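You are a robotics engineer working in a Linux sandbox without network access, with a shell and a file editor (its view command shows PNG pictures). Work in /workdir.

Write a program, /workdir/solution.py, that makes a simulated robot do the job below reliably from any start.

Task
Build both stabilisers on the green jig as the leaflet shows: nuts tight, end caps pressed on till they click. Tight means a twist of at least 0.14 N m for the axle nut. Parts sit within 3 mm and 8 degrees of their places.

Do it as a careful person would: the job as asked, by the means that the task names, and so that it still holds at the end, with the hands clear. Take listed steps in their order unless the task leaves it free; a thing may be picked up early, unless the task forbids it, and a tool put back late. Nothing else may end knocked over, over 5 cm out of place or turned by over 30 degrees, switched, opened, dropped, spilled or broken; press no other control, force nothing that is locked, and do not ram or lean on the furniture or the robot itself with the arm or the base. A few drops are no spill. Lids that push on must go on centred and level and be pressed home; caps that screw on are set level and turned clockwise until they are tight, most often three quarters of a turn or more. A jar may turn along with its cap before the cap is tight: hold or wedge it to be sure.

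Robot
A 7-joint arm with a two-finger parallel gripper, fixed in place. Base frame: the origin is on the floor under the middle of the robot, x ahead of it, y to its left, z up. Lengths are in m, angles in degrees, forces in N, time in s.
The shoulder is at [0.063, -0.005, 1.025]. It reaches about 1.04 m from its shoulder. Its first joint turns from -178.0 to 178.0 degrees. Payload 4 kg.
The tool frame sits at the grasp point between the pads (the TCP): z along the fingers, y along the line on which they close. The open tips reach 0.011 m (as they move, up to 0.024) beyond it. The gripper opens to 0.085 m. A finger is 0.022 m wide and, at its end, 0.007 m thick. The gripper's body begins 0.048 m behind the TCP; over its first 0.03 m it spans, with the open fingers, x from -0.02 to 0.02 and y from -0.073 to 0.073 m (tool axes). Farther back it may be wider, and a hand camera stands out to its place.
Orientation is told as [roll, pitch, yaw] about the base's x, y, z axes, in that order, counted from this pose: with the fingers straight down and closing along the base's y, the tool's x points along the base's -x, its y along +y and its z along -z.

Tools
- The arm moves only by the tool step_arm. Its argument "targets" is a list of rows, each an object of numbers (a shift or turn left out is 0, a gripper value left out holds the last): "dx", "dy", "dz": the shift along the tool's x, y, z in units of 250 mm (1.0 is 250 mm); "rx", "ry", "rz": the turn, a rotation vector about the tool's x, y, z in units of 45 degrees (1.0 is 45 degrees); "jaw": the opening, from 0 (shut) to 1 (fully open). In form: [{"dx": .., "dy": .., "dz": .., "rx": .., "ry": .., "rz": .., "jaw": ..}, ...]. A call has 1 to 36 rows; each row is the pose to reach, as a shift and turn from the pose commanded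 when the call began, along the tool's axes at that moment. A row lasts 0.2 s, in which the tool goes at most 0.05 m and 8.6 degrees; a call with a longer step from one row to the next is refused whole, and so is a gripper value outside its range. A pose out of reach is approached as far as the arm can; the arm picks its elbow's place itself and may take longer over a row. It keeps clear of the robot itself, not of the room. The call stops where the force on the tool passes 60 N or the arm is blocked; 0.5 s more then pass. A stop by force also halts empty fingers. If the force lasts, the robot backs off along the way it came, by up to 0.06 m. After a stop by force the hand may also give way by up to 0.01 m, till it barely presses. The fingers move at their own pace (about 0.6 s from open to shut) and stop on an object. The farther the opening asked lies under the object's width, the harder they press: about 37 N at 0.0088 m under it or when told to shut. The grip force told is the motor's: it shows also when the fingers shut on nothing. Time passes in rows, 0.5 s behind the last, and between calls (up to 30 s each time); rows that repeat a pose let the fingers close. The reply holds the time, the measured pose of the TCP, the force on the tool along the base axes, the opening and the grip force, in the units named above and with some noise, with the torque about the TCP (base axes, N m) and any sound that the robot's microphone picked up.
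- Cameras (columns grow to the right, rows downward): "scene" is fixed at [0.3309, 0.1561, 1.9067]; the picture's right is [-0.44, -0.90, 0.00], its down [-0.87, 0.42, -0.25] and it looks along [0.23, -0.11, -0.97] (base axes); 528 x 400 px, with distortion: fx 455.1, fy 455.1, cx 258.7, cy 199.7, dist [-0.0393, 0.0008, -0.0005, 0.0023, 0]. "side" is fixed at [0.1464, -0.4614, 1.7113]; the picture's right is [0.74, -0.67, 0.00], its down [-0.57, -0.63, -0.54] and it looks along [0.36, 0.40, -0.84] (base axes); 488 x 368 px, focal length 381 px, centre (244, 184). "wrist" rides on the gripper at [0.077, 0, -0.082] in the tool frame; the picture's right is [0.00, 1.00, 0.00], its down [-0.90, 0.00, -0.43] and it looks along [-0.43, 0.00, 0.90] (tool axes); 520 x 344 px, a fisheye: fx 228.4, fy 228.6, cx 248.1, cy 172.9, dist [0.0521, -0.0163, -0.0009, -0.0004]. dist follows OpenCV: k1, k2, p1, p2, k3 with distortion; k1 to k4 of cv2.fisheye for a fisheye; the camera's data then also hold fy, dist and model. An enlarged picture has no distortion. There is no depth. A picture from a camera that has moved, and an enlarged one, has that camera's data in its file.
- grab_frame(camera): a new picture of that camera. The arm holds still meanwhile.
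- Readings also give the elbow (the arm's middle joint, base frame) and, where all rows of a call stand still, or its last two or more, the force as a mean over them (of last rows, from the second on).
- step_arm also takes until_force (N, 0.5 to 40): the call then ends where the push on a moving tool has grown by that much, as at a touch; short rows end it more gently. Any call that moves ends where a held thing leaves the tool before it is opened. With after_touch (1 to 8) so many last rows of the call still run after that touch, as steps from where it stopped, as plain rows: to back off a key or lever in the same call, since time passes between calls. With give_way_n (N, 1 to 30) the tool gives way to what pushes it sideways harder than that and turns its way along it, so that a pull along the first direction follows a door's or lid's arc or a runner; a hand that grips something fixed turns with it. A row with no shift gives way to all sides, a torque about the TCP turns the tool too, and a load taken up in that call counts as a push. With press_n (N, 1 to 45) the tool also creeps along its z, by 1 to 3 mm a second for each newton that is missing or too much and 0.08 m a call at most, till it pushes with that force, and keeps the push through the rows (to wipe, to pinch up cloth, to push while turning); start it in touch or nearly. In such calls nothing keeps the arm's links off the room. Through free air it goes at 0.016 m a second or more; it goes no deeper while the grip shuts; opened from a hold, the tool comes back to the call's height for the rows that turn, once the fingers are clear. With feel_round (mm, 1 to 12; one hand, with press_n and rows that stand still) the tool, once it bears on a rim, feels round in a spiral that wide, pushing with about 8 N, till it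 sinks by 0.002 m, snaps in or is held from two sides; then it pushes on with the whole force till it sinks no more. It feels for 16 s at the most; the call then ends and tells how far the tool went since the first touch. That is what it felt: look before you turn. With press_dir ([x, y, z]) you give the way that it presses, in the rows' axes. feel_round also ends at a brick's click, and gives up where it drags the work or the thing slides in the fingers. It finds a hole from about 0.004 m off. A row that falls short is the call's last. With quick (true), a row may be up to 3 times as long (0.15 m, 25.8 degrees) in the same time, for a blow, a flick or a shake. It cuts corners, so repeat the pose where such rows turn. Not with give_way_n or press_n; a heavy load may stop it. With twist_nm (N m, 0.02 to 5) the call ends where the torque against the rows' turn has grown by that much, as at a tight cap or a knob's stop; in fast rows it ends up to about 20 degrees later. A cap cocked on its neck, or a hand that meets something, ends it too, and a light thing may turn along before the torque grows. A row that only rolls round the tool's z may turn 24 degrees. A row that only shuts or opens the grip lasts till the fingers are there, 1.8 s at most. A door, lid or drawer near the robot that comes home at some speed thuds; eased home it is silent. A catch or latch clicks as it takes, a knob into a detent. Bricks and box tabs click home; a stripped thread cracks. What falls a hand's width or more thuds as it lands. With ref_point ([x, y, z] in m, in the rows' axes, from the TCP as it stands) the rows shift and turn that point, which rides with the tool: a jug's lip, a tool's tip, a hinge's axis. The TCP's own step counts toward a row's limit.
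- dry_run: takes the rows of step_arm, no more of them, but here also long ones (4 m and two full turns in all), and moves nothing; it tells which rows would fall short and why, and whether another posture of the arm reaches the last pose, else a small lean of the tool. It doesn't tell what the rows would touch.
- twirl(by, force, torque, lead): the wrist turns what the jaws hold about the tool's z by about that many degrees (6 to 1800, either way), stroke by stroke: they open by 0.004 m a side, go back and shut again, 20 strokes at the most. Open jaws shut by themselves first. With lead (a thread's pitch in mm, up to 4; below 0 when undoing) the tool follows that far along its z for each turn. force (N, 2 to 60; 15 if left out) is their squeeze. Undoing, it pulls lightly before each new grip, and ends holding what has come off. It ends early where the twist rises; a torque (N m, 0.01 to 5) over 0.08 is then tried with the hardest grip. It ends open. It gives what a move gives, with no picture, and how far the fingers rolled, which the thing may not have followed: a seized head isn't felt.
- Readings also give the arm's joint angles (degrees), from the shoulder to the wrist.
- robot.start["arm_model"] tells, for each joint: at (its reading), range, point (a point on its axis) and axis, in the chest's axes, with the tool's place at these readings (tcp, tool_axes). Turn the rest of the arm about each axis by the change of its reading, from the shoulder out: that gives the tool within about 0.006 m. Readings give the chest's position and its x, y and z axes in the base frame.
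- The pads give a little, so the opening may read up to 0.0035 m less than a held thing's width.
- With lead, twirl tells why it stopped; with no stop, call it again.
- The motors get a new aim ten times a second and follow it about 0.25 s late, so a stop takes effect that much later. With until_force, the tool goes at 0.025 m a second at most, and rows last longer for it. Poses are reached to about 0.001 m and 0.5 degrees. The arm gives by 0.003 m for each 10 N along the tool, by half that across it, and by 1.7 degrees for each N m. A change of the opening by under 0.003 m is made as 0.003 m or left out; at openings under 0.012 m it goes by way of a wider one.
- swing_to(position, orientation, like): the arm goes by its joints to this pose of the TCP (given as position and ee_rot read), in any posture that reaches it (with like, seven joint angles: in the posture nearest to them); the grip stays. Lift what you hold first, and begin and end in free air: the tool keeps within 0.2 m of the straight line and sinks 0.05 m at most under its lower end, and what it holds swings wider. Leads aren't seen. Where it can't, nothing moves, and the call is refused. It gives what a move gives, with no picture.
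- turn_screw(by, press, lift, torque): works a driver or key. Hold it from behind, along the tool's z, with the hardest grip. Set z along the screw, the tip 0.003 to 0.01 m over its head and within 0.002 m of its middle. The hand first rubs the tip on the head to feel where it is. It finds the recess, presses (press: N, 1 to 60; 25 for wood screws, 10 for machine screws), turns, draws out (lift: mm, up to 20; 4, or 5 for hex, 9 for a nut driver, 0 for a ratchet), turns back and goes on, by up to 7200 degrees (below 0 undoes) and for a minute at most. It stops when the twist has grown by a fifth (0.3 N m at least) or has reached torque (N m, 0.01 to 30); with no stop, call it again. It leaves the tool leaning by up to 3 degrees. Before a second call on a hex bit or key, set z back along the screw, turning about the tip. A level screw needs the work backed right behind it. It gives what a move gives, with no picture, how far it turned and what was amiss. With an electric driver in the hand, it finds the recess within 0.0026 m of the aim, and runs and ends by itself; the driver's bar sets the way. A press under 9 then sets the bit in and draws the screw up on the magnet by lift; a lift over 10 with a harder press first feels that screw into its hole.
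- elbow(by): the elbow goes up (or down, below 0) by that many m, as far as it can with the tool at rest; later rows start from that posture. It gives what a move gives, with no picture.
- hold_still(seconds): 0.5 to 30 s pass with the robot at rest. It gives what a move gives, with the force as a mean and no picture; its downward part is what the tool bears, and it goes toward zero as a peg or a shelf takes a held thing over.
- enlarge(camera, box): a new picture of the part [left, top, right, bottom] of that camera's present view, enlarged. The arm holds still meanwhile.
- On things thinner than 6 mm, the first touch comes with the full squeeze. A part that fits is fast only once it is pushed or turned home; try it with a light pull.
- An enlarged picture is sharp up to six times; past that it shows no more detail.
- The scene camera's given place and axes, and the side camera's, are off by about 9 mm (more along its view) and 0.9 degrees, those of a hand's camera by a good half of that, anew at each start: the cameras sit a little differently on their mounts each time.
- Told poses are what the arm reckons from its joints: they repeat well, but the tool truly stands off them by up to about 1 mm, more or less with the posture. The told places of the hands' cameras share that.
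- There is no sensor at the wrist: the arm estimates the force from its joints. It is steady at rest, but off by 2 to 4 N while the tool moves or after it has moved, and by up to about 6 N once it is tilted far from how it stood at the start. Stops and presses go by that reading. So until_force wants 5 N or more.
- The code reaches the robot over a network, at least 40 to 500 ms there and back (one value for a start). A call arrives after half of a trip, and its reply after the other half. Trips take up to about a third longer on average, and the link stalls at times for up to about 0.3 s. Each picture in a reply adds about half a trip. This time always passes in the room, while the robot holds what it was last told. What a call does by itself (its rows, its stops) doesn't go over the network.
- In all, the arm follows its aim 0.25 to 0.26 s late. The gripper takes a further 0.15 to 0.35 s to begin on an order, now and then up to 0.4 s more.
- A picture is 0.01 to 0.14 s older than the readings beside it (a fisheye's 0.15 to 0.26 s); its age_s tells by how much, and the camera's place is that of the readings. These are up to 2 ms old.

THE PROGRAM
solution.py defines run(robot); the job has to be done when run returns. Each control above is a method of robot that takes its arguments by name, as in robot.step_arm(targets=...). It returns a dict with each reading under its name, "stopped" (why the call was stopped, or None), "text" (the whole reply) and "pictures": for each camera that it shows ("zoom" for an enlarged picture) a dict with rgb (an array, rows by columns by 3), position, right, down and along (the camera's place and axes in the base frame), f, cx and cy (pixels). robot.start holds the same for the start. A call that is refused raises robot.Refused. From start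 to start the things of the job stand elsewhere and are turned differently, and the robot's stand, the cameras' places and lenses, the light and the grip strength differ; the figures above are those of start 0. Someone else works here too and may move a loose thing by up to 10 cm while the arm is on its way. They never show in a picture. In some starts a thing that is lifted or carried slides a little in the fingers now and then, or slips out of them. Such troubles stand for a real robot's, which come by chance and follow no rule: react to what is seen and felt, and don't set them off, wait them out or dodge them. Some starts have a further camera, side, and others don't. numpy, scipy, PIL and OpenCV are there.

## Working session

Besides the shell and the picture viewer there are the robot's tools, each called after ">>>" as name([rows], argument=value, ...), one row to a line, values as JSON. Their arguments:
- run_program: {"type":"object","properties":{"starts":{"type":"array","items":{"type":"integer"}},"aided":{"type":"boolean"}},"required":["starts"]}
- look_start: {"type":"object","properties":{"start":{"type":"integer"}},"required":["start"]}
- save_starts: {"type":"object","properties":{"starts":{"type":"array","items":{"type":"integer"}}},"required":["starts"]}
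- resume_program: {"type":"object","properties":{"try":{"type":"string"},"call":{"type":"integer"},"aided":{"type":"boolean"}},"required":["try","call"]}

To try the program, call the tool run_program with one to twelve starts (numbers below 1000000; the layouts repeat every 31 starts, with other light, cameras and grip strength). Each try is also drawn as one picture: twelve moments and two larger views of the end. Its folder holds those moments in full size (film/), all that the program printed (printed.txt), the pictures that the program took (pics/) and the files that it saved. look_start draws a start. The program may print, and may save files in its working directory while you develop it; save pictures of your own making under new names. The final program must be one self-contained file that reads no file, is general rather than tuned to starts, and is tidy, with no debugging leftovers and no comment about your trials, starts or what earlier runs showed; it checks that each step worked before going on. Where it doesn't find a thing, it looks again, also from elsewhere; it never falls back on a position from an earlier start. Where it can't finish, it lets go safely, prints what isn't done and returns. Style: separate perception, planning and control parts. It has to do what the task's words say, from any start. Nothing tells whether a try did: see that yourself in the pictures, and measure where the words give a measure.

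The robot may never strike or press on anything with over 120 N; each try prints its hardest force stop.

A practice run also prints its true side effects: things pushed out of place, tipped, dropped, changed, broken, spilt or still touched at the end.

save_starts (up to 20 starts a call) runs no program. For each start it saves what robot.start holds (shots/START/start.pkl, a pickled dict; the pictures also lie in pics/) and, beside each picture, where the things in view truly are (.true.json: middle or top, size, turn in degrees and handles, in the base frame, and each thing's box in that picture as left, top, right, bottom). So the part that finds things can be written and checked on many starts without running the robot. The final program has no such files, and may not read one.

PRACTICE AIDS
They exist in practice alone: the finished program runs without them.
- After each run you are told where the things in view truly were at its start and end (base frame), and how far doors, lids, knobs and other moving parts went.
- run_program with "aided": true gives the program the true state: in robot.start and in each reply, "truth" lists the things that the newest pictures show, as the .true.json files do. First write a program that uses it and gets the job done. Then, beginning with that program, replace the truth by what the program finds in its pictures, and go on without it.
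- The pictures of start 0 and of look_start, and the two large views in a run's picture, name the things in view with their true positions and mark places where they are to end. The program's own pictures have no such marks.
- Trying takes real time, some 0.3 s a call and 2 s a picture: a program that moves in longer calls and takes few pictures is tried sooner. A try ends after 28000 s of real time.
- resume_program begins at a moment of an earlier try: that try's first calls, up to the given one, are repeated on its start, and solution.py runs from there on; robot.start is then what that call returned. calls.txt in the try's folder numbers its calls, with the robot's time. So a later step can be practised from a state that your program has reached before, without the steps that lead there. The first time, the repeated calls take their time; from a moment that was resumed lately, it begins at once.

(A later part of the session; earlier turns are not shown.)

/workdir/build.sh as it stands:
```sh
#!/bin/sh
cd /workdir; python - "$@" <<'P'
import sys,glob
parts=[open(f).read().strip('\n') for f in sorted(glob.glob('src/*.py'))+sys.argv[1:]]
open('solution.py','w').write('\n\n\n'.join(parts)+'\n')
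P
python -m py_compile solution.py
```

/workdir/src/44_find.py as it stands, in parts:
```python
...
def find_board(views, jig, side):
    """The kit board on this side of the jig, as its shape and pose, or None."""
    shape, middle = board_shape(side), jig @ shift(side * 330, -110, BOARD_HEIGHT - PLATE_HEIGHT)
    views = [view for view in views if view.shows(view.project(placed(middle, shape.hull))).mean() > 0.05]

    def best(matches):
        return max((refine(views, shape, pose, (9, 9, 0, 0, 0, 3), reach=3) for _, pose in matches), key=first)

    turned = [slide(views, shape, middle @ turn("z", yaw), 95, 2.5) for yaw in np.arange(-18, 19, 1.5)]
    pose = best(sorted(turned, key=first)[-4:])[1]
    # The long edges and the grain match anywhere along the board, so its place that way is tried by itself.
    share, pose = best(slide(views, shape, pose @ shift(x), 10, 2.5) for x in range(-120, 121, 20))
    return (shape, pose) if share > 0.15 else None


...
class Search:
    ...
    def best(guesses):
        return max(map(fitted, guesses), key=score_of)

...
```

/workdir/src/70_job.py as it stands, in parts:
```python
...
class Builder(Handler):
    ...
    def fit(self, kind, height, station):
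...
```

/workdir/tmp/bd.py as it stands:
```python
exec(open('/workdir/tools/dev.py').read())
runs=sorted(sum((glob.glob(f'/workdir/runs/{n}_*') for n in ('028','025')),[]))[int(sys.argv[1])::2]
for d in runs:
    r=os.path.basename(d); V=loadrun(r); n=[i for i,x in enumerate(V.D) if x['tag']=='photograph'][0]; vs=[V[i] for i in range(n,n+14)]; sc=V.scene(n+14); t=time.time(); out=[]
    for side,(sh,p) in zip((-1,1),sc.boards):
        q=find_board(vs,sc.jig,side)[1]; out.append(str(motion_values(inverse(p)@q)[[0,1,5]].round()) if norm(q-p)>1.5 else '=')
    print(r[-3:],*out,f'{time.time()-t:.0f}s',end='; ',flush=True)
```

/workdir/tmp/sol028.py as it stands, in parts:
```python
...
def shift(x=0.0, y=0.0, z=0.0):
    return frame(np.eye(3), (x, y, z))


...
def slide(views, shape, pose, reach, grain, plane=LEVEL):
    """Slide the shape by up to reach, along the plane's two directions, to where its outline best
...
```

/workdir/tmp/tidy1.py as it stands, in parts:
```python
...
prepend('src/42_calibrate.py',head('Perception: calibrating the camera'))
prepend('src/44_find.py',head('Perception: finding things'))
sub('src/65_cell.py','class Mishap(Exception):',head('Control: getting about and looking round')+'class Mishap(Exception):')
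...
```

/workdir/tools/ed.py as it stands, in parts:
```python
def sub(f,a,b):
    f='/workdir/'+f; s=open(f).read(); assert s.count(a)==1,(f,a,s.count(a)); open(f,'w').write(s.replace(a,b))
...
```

```bash
cd /workdir && cat src/70_job.py; cat exp/devhead.py; cat tools/ed.py; cat tools/sum.sh
```

```text
# ======================================================================================
# Control: handling the parts
# ======================================================================================

class Handler(Cell):
    """Picks parts up and sets them down."""

    def look_at(self, part):
        return self.camera.look(part.middle, part.kind.shape.radius + 15)

    def examine(self, part):
        """Measure the part from the side and then from above its grasp, where the hand stays.
        Tells whether it lies about as was thought."""
        scene, planner, shape = self.scene, self.planner, part.kind.shape
        grasp = planner.grasp(part)
        roll = self.reach.coordinates(grasp.tool)[5] if grasp else 0
        self.view_from(part.middle, 190 + shape.radius, roll - np.copysign(70, roll), 0)
        views = [self.look_at(part)]
        if grasp:
            gap = planner.hand_gap(scene.terrain(), grasp.tool, FULL_OPENING, FULL_OPENING, margin=18)
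            self.travel(raised(grasp.tool, max(55 + 0.6 * shape.radius, 26 - gap)))
        else:
            self.view_from(part.middle, 190 + shape.radius)
        views.append(self.look_at(part))
        scene.loose.remove(part)
        for view in views:
            view.screens += [(other.kind.shape, other.pose) for other in scene.parts
                             if norm(other.middle - part.middle) < 2 * other.kind.shape.radius]
        fit = pinpoint(views, part)
        if fit.score < SURE:
            others = find_parts(views, scene, {part.kind: 1})
            fit = max([fit] + [pinpoint(views, other) for other in others], key=score_of)
        if fit.score < DOUBTFUL:
            scene.phantoms.append(part)
            self.lost_at = part.middle
            raise Mishap(f"the {part.kind.name} is no longer where it was seen")
        alike = norm(fit.middle - part.middle) < 15 and angle_between(fit.pose[:3, 2], part.pose[:3, 2]) < 25
        part.pose = fit.pose
        scene.loose = [other for other in scene.loose if not part.coincides_with(other)] + [part]
        return alike

    def make_room(self, part):
        """Move the part's nearest loose neighbour out of the way, or else push the part into the open."""
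        arm, planner = self.arm, self.planner
        neighbours = [other for other in self.scene.loose if other is not part
                      and norm(other.middle - part.middle) < other.kind.shape.radius + 45 and planner.grasp(other)]
        if neighbours:
            self.pick(min(neighbours, key=lambda other: norm(other.middle - part.middle)))
            self.set_down()
        elif push := planner.push(part):
            start, end, opening = push
            self.travel(raised(start, 55))
            arm.move(raised(start, 55), opening=opening, rest=3)
            if arm.ease(start):
                arm.ease(end)
            arm.rise(55, step=15)

    def pick(self, part):
        arm, name = self.arm, part.kind.name
        for _ in range(3):
            if self.examine(part):
                break
        grasp = self.planner.grasp(part)
        if grasp is None:
            self.make_room(part)
            self.lost_at = part.middle
            raise Mishap(f"the fingers have no room round the {name}")
        above = raised(grasp.tool, max(arm.aim[2, 3] - grasp.tool[2, 3], 55))
        if norm(motion_values(inverse(arm.aim) @ above)) > 8:
            self.travel(above)
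        arm.move(above, opening=grasp.opening, rest=3)
        if arm.ease(raised(grasp.tool, 12)):
            arm.ease(grasp.tool)
        if arm.stopped:
            self.planner.bumps.append(grasp.tool)
            arm.rise(1)
        if arm.pose[2, 3] < grasp.tool[2, 3] + 3.5:
            arm.set_jaws(grasp.closing)
        if not grasp.least < arm.opening < grasp.width + 3:
            self.lost_at = part.middle
            self.let_go(grasp.opening)
            raise Mishap(f"the fingers missed the {name}")
        # The pads centre the part between them, but it keeps its place along them.
        grasp.part = small_motion(motion_values(inverse(arm.pose) @ grasp.tool) * (1, 0, 1, 0, 1, 0)) @ grasp.part
        self.held = grasp
        self.scene.loose.remove(part)
        arm.rise(30, step=10)
        self.check_hold()

    def measure_hold(self, also=()):
        """See how the held part sits in the fingers. Gives the view, which takes in these points too."""
        held, shape = self.held, self.held.kind.shape
        points = np.array([placed(self.arm.pose @ held.part, shape.middle), *also])
        views = [self.camera.look(points.mean(0), shape.radius + 16)]
        self.check_hold()
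        fit = find_held(views[0], held.kind, views[0].tool @ held.part)
        if held.kind is BOLT:
            views.append(self.camera.look(fit.pose[:3, 3], 15))
            fit.pose = turned_to_head(views[1:], fit.pose)
        if fit.score > DOUBTFUL:
            held.part = inverse(views[0].tool) @ fit.pose
        views[-1].screens.append((shape, fit.pose))
        return views[-1]

    def let_go(self, opening):
        self.arm.set_jaws(opening)
        self.held = None
        self.arm.rise(60, step=15)

    def set_down(self):
        """Leave the held part on a free spot, from where it can be taken with a better grasp."""
        for last in (False, True):
            tool, part = self.planner.set_down(self.held) or (None, None)
            if tool is None:
                raise GiveUp(f"there is no place to set the {self.held.kind.name} down")
            self.travel(raised(tool, self.held.kind.clearance + 5))
            if not last:
                self.measure_hold()
        if not self.arm.ease(raised(tool, -0.5), touching=True):
            self.check_hold()
            self.arm.rise(1)
        self.let_go(self.held.width + 14)
        self.scene.loose.append(part)
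        if tilt_of(part.pose) > 60:
            self.planner.layings.append(tool)

    def stand_down(self):
        """Empty the hand, as gently as can still be done, and lift it clear."""
        with contextlib.suppress(GiveUp, *self.setbacks):
            if self.held:
                self.set_down()
        if self.held:
            self.arm.ease(raised(self.arm.aim, self.scene.bench - self.arm.aim[2, 3]))
            self.let_go(self.held.opening)
        self.arm.rise(80)


class Builder(Handler):
    """Fits parts on the jig."""

    def fetch(self, kind, station):
        """Get a part of this kind into the fingers in such a way that it can be fitted."""
        part = self.choose(kind, station)
        for _ in range(4):
            self.pick(part)
            if self.held.allows_fitting():
                return
            self.set_down()
            part = self.scene.loose[-1]
        raise Mishap(f"the {kind.name} could not be stood upright")

    def track_tip(self, station, view, reach):
        """Measure the top of the station's bolt, which has some play."""
        pose = slide([view], BOLT_TIP, station.tip, reach, 0.4)[1]
        share, pose = refine([view], BOLT_TIP, pose, (2, 2, 0, 0, 0, 0))
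        if share > 0.3 and norm((pose - station.socket)[:2, 3]) < 3:
            station.tip = pose

    def hover(self, station, height, rim):
        """Hold the part above the station and measure both. Gives the tool's pose for the seated part."""
        kind = self.held.kind

        def delivery():
            tool = self.planner.delivery(self.held, station.seat(height))
            if tool is None:
                raise Mishap(f"the {kind.name} cannot be fitted as it is held")
            return tool

        tool = delivery()
        seat = tool @ self.held.part
        self.travel(raised(tool, rim - height + kind.clearance))
        view = self.measure_hold([station.tip[:3, 3]] if kind.is_small else ())
        if not self.held.allows_fitting(12):
            raise Mishap(f"the {kind.name} has swivelled in the fingers")
        if kind is BOLT:
            share, socket = refine([view], SOCKET, station.socket, (1, 1, 0, 0, 0, 0))
            if share > 0.5:
                station.tip = raised(socket, TIP_HEIGHT)
        elif kind is not WHEEL:
            self.track_tip(station, view, 0.8)
        if kind in (BOLT, BRACKET):
            axes = seat[:3, :3]
        else:
            axes = levelled(tool @ self.held.part)[:3, :3]
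        return frame(axes, station.seat(height)[:3, 3]) @ inverse(self.held.part)

    def searches(self, at_rim, past):
        """Ever wider moves by which the held part may find its way past a rim that it bears on."""
        arm, kind = self.arm, self.held.kind
        if kind is WHEEL:  # wiggles would drag the loose bush along
            offsets = [placed(turn("z", 137.5 * count), (0.4 * np.sqrt(count), 0, 0)) for count in range(2, 16)]
            return [functools.partial(arm.dab, shift(*offset) @ past, 6.5) for offset in offsets]
        radii = (0.5, 0.8, 1.4, 2.0, 0.5) if kind is BOLT else (0.4, 1.1, 1.8, 2.5)
        twists = {BOLT: (3, 6, 6, 8), BRACKET: (0.7, 1.2, 2)}.get(kind, itertools.repeat(0))
        return [functools.partial(arm.wiggle, (at_rim @ self.held.part)[:3, 3], pair, twist)
                for pair, twist in zip(itertools.pairwise(radii), twists)]

    def enter(self, at_rim):
        """Take the part just past a rim. Tells whether it went in."""
        arm, past = self.arm, raised(at_rim, -4.5)

        def is_in():
            self.check_hold()
            return arm.pose[2, 3] < past[2, 3] + 1.1

        for height in (9, 2):
            if arm.aim[2, 3] > at_rim[2, 3] + height and not arm.ease(raised(at_rim, height)):
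                self.check_hold()
                if arm.pose[2, 3] > at_rim[2, 3] + 4:
                    return False
        arm.move(past, step=1.1, rest=1, touching=True)
        for search in self.searches(at_rim, past):
            if not is_in():
                search()
        return is_in()

    def lower(self, seated, rim):
        """Take the part on down, as far as it goes and the fingers have room. Tells whether it got
        well past the rim, which lies this high above its seat."""
        arm, width = self.arm, self.held.width
        gap = self.planner.hand_gap(self.scene.terrain(), seated, width + 5, width + 12)
        if arm.ease(raised(seated, np.clip(1 - gap, 0, rim - 4.5)), touching=True):
            return True
        to_go = arm.pose[2, 3] - seated[2, 3]
        arm.rise(0.5, touching=True)
        self.check_hold()
        return to_go < max(0.8 * rim - 3.5, 3.5)

    def place(self, station, height):
        """Put the held part on the station's bolt, or the bolt into its socket."""
        arm, held = self.arm, self.held
        rims = {BOLT: [SOCKET_HEIGHT], WHEEL: [TIP_HEIGHT, height + BUSH.height],
                BRACKET: [TIP_HEIGHT, PIN_TOP - BRACKET_RISE]}.get(held.kind, [TIP_HEIGHT])
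        for _ in range(3):
            tool = self.hover(station, height, rims[0])
            arm.move(raised(tool, max(rims[0] - height + 20, arm.aim[2, 3] - tool[2, 3] - 10)), step=10)
            if all(self.enter(raised(tool, rim - height)) for rim in rims) and self.lower(tool, rims[-1] - height):
                self.let_go(held.width + 12)
                return
            arm.move(raised(tool, rims[0] - height + 30), step=5)
        raise Mishap(f"the {held.kind.name} would not go on")

    def over_bolt(self, station, height, yaws=range(0, 360, 20)):
        """The easiest pose with the tool pointing down the bolt and its TCP this high above the plate."""
        poses = [shift(*station.seat(height)[:3, 3]) @ leaning(yaw, 0) for yaw in yaws]
        return min(poses, key=self.reach.strain)

    def inspect(self, kind, height, station):
        """Look at the station. Gives the part on it and how far that stands above its seat."""
        seat = station.seat(height)
        self.travel(self.over_bolt(station, TIP_HEIGHT + 50 + 0.5 * kind.shape.radius))
        points = np.array([placed(seat, kind.shape.middle), station.tip[:3, 3]])
        view = self.camera.look(points.mean(0), kind.shape.radius + 0.3 * norm(points[1] - points[0]) + 8)
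        if kind is not CAP:
            self.track_tip(station, view, 3)
        if kind is not BOLT:
            view.screens.append((BOLT.shape, station.seat(TIP_HEIGHT - BOLT.height)))
        part = find_on_bolt(view, kind, seat, (SOCKET_HEIGHT if kind is BOLT else TIP_HEIGHT - height) + 2)
        proud = part.pose[2, 3] - seat[2, 3]
        if part.score < 0.38:
            part = find_cocked(view, kind, station.tip)
            if part.score < SURE:
                station.served, self.lost_at = False, seat[:3, 3] if self.lost_at is None else self.lost_at
                raise Mishap(f"the {kind.name} is not on the jig")
        elif proud < {BUSH: 9, NUT: 15, CAP: 9}.get(kind, 4.5):
            return part, proud
        station.served = False
        self.scene.loose.append(part)
        raise Mishap(f"the {kind.name} is stuck above its seat")

    def run_down(self, nut, height, station, torque):
        """Screw the nut down and tighten it. Tells whether the twist rose to this torque."""
        arm = self.arm
        flats = heading(nut.pose[:3, 0]) + np.arange(30, 360, 60)
        grip = self.over_bolt(station, height + tip_reach(NUT.width) + 2.5, flats)
        to_go = nut.pose[2, 3] - station.seat(height)[2, 3]

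        def twirl(lift, angle, limit):
            arm.ease(frame(swing(arm.aim[:3, 2], -UP) @ arm.aim[:3, :3], grip[:3, 3] + np.clip(lift, 0, 4) * UP))
            return arm.twirl(angle, limit)

        self.travel(raised(grip, 45))
        arm.set_jaws(NUT.width + 12)
        for count in range(4):
            snug = twirl(to_go - 3.5 * count - 1, 1800, torque)
            if arm.stopped:
                break
        for _ in range(2 * snug):
            twirl(0, 30, FINAL_TORQUE)
        self.let_go(NUT.width + 12)
        return snug

    def tighten(self, nut, height, station):
        for torque in SNUG_TORQUES:
            snug = self.run_down(nut, height, station, torque)
            nut, proud = self.inspect(NUT, height, station)
            if snug and proud < 4:
                return
        raise GiveUp(f"the {station.name} nut could not be tightened")

    def click(self, height, station):
        """Press the cap home with the shut fingers."""
        arm = self.arm
        for force in (28, 36, 44):
            home = self.over_bolt(station, height + CAP.height + tip_reach(0))
            self.travel(raised(home, 35))
            arm.set_jaws(0)
            arm.ease(raised(home, -1))
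            arm.press(force)
            arm.rise(35, step=15)
            self.inspect(CAP, height, station)
            if arm.clicks:
                return
        raise GiveUp(f"the {station.name} cap did not click home")

    def fit(self, kind, height, station):
        if not station.served:
            self.fetch(kind, station)
            station.served, self.arm.clicks = True, 0
            self.place(station, height)
        part, _ = self.inspect(kind, height, station)
        if kind is NUT:
            self.tighten(part, height, station)
        elif kind is CAP:
            self.click(height, station)
        self.scene.fitted.append(Part(kind, station.seat(height)))
        station.served, self.lost_at, self.losses = False, None, 0


# ======================================================================================
# The job
# ======================================================================================

def persist(builder, action, *arguments, tries=12):
    """Do the action, beginning it again after each setback."""
    for _ in range(tries):
        try:
            if builder.held:
                builder.set_down()
            return action(*arguments)
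        except builder.setbacks as setback:
            print(f"Trying again: {setback}.")
    raise GiveUp("too many tries went wrong")


def run(robot):
    builder = Builder(robot)
    todo = [(kind, height, number) for kind, height in STEPS for number in range(len(SOCKETS))]
    try:
        persist(builder, builder.calibrate)
        persist(builder, builder.survey)
        while todo:
            kind, height, number = todo[0]
            persist(builder, builder.fit, kind, height, builder.scene.stations[number])
            todo.pop(0)
        print("Both stabilisers are built.")
    except GiveUp as reason:
        print(f"Stopped, because {reason}.")
        print("Not done:", ", ".join(f"{STATION_NAMES[number]} {kind.name}" for kind, _, number in todo))
    builder.stand_down()

import pickle as _pk, time as _time, sys as _sys, re as _re, traceback as _tb
_LOG=open('log.txt','w'); _T0=_time.time(); _VF=open('views.pkl','wb'); _EF=open('events.pkl','wb')
np.set_printoptions(precision=1,suppress=True,linewidth=200)
class _S: t=0; n=0; call=0; cell=None
def log(*a): print(f'[{_time.time()-_T0:.0f} t{_S.t:.0f} c{_S.call} v{_S.n-1}]',*[f'{x:.2f}' if isinstance(x,(float,np.floating)) else x for x in a],file=_LOG,flush=True)
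def _ev(**k): _pk.dump(k,_EF); _EF.flush()
def _snap(sc): return dict(jig=sc.jig,boards=[(1 if s is board_shape(1) else -1,p) for s,p in sc.boards],spots=sc.spots,clutter=np.float32(sc.clutter),loose=[(p.kind.name,p.pose) for p in sc.loose],fitted=[(p.kind.name,p.pose) for p in sc.fitted],stations=[(s.name,s.socket,s.tip) for s in sc.stations])
def _j(p): return placed(inverse(_S.cell.scene.jig),p)
def _rel(a,b): return np.r_[b[:3,3]-a[:3,3],motion_values(b@inverse(a))[3:]]
def _wrap(owner,name,after,before=None):
    f=owner[name] if isinstance(owner,dict) else getattr(owner,name)
    def _w(*a,**k):
        b=before(*a,**k) if before else None
        r=f(*a,**k)
        if after: after(r,b,*a,**k)
        return r
    owner.__setitem__(name,_w) if isinstance(owner,dict) else setattr(owner,name,_w)
def _a(v,b,self,*a):
    f=_sys._getframe(2)
    while f.f_code.co_name in('look','<lambda>','_w','look_at'): f=f.f_back
    v.n=_S.n; _S.n+=1; _S.call+=1; c=_S.cell
    _pk.dump(dict(pose=v.pose,tool=v.tool,focal=v.focal,centre=v.centre,tag=f.f_code.co_name,args=a,opening=self.arm.opening,joints=self.arm.joints,corr=self.correction,mount=self.given_mount,gains=self.gains,call=_S.call,scene=_snap(c.scene)),_VF); _VF.flush()
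_wrap(Camera,'look',_a)
def _a(r,b,self,reply):
    _S.t=reply['t']; _S.call+=hasattr(self,'aim')
    x=' | '.join(l for l in reply['text'].split('\n') if not l.startswith(('t:','position','ee_rot','elbow','chest','joint','wrist_force','moment','grip_width','finger_force','mean force','pictures')))
    if x and hasattr(self,'aim'): log('   said:',x[:260],self.force,'op',self.opening)
_wrap(Arm,'_read',_a)
_wrap(Cell,'__init__',None,lambda self,r: setattr(_S,'cell',self))
_wrap(Cell,'unwind',lambda r,b,s: log('unwind',b,s.arm.joints),lambda s:s.arm.joints)
_wrap(Arm,'raise_elbow',lambda r,b,s: log('elbow',b,s.joints),lambda s:s.joints)
_wrap(Arm,'wiggle',lambda r,b,s,p,ra,tw: log('   wiggle',ra,tw,'dz',s.pose[2,3]-b,s.force),lambda s,*a:s.pose[2,3])
_wrap(Arm,'dab',lambda r,b,s,g,l: log('   wiggle dab','dz',s.pose[2,3]-b,s.force),lambda s,*a:s.pose[2,3])
G=globals()
_wrap(G,'calibrate',lambda r,b,s: log('cal',len(s),motion_values(r[0]),r[2]))
def _pp(p): return f"{p.kind.name} {p.score:.2f}"+(f"/t{tilt_of(p.pose):.0f}" if tilt_of(p.pose)>3 else '')+f"@{','.join(str(int(x)) for x in _j(p.middle)[:2])}"
_wrap(G,'find_parts',lambda r,b,v,*a: log('found',len(v),'views',len(r),' '.join(map(_pp,r))))
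def _a(r,b,views,part,*a): log(' pinpoint',_pp(r),'z',_j(r.pose[:3,3])[2],r.middle-part.middle); _ev(what='pinpoint',views=[v.n for v in views],kind=r.kind.name,guess=part.pose,pose=r.pose,score=r.score)
_wrap(G,'pinpoint',_a)
def _a(r,b,view,kind,e,*a): views=[view]; T=inverse(views[0].tool); log(' held',kind.name,r.score,_rel(T@e,T@r.pose)); _ev(what='held',views=[v.n for v in views],kind=kind.name,guess=e,pose=r.pose,score=r.score)
_wrap(G,'find_held',_a)
def _a(r,b,view,kind,e,*a): log(' onbolt',kind.name,r.score,_rel(e,r.pose)); _ev(what='onbolt',views=[view.n],kind=kind.name,guess=e,pose=r.pose,score=r.score)
_wrap(G,'find_on_bolt',_a)
_wrap(G,'turned_to_head',lambda r,b,v,p,*a: log('  head',heading((inverse(p)@r)[:3,0])))
def _a(r,b,views,shape,pose,*a,**k):
    if shape in (BOLT_TIP,SOCKET) and _S.cell.scene.stations:
        n='tip' if shape is BOLT_TIP else 'socket'; log('  '+n,r[0],min(((r[1]-s.socket)[:2,3] for s in _S.cell.scene.stations),key=norm)); _ev(what=n,views=[v.n for v in views],kind=n,guess=pose,pose=r[1],score=r[0])
_wrap(G,'refine',_a)
_wrap(Handler,'pick',lambda r,b,s,p: log(' picked lean',s.held.lean,s.held.part[:3,3],'op',s.arm.opening,s.arm.squeeze,s.arm.joints))
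_wrap(Handler,'set_down',lambda r,b,s: log(' set down',_pp(s.scene.loose[-1])))
_wrap(Handler,'let_go',None,lambda s,o,*a,**k: s.held and log('  let go at',_j((s.arm.pose@s.held.part)[:3,3]),'tilt',tilt_of(s.arm.pose@s.held.part),s.arm.force))
_wrap(Builder,'enter',lambda r,b,s,t,*a: log('  enter',r,(s.arm.pose@s.held.part-t@s.held.part)[:3,3],s.arm.force))
_wrap(Arm,'twirl',lambda r,b,s,a,t: log('  twirled',a,t,r))
_wrap(Builder,'fit',None,lambda s,k,h,st: log('FIT',k.name,st.name))
Mishap.__init__=lambda s,m: log('MISHAP',m)
GiveUp.__init__=lambda s,m: log('GIVEUP',m)
_run=run
def run(robot):
    try: _run(robot)
    except BaseException: log('CRASH',_tb.format_exc()); raise SystemExit('crashed, see log.txt') from None
    log('END')
_wrap(Planner,'push',lambda r,b,s,p: log(' push',_pp(p),r and (_j(r[0][:3,3]),_j(r[1][:3,3]),r[2],round(180-tilt_of(r[0])))))
_wrap(G,'find_jig',lambda r,b,v: log('jig',None if r is None else (r[:3,3],round(heading(r[:3,0]),1))))
def sub(f,a,b):
    f='/workdir/'+f; s=open(f).read(); assert s.count(a)==1,(f,a,s.count(a)); open(f,'w').write(s.replace(a,b))
def between(f,a,b,new):
    f='/workdir/'+f; s=open(f).read(); i=s.index(a); j=s.index(b,i) if b else len(s); open(f,'w').write(s[:i]+new+s[j:])
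#!/bin/bash
# sum.sh NNN : one block per start with mishaps
for d in /workdir/runs/$1_*; do r=$(basename $d); s=${r#*start}; echo "== $r L$((s%31)) grip $(grep -m1 -o 'picked.* op [0-9.]* [0-9.]*' $d/log.txt | awk '{print $NF}') wiggles $(grep -c wiggle $d/log.txt) snaps $(grep -c snap $d/log.txt) stagings $(grep -c 'set down' $d/log.txt) $(tail -1 $d/log.txt)"; grep -h "MISHAP\|GIVEUP\|CRASH\|crack" $d/log.txt | sed -E 's/^\[[0-9]+ t[0-9]+ /[/; s/MISHAP the //; s/ out of the fingers//' | head -${2:-14} | tr '\n' ';'; echo; grep -h -i "refus\|Error" $d/printed.txt | head -3; done
```

```bash
cd /workdir && python - <<'E'
exec(open('tools/ed.py').read())
sub('src/44_find.py','''    pose = best(sorted(turned, key=first)[-4:])[1]
    # The long edges and the grain match anywhere along the board, so its place that way is tried by itself.
    share, pose = best(slide(views, shape, pose @ shift(x), 10, 2.5) for x in range(-120, 121, 20))
''','''    fit = best(sorted(turned, key=first)[-4:])
    # The long edges and the grain match anywhere along the board, so its place that way is tried by itself.
    share, pose = max(fit, best(slide(views, shape, fit[1] @ shift(x), 10, 2.5) for x in range(-120, 121, 20)),
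                      key=first)
''')
E
./build.sh exp/devhead.py; (python tmp/bd.py 0 > tmp/bd0.txt 2>&1 &  python tmp/bd.py 1 > tmp/bd1.txt 2>&1; wait); cat tmp/bd0.txt; echo; cat tmp/bd1.txt
```

```text
Still running in the background as job /tmp/bash_jobs.1000/37af3dcd3b93 (pid 11267).
```

```bash
cd /workdir; cat tmp/bd0.txt; echo; cat tmp/bd1.txt
```

```text
101 = = 58s; 104 = = 60s; 107 = = 55s; 110 = = 57s; 138 = = 59s; t96 = = 60s; 125 = = 59s; 128 = = 60s; 133 = = 59s; 136 = = 59s; 142 = = 58s; 165 = [-51.  -0.   0.] 50s; 
102 = = 58s; 105 = = 61s; 109 = = 59s; 131 = = 58s; 139 = = 55s; t97 = = 61s; 127 = = 50s; 129 = = 59s; 135 = = 55s; 137 = = 56s; 162 = = 57s; 168 = = 60s; 
```

```bash
cd /workdir; ./build.sh exp/devhead.py; cp solution.py tmp/sol029.py; awk 'length>120' src/*.py
```

```text
(no output)
```

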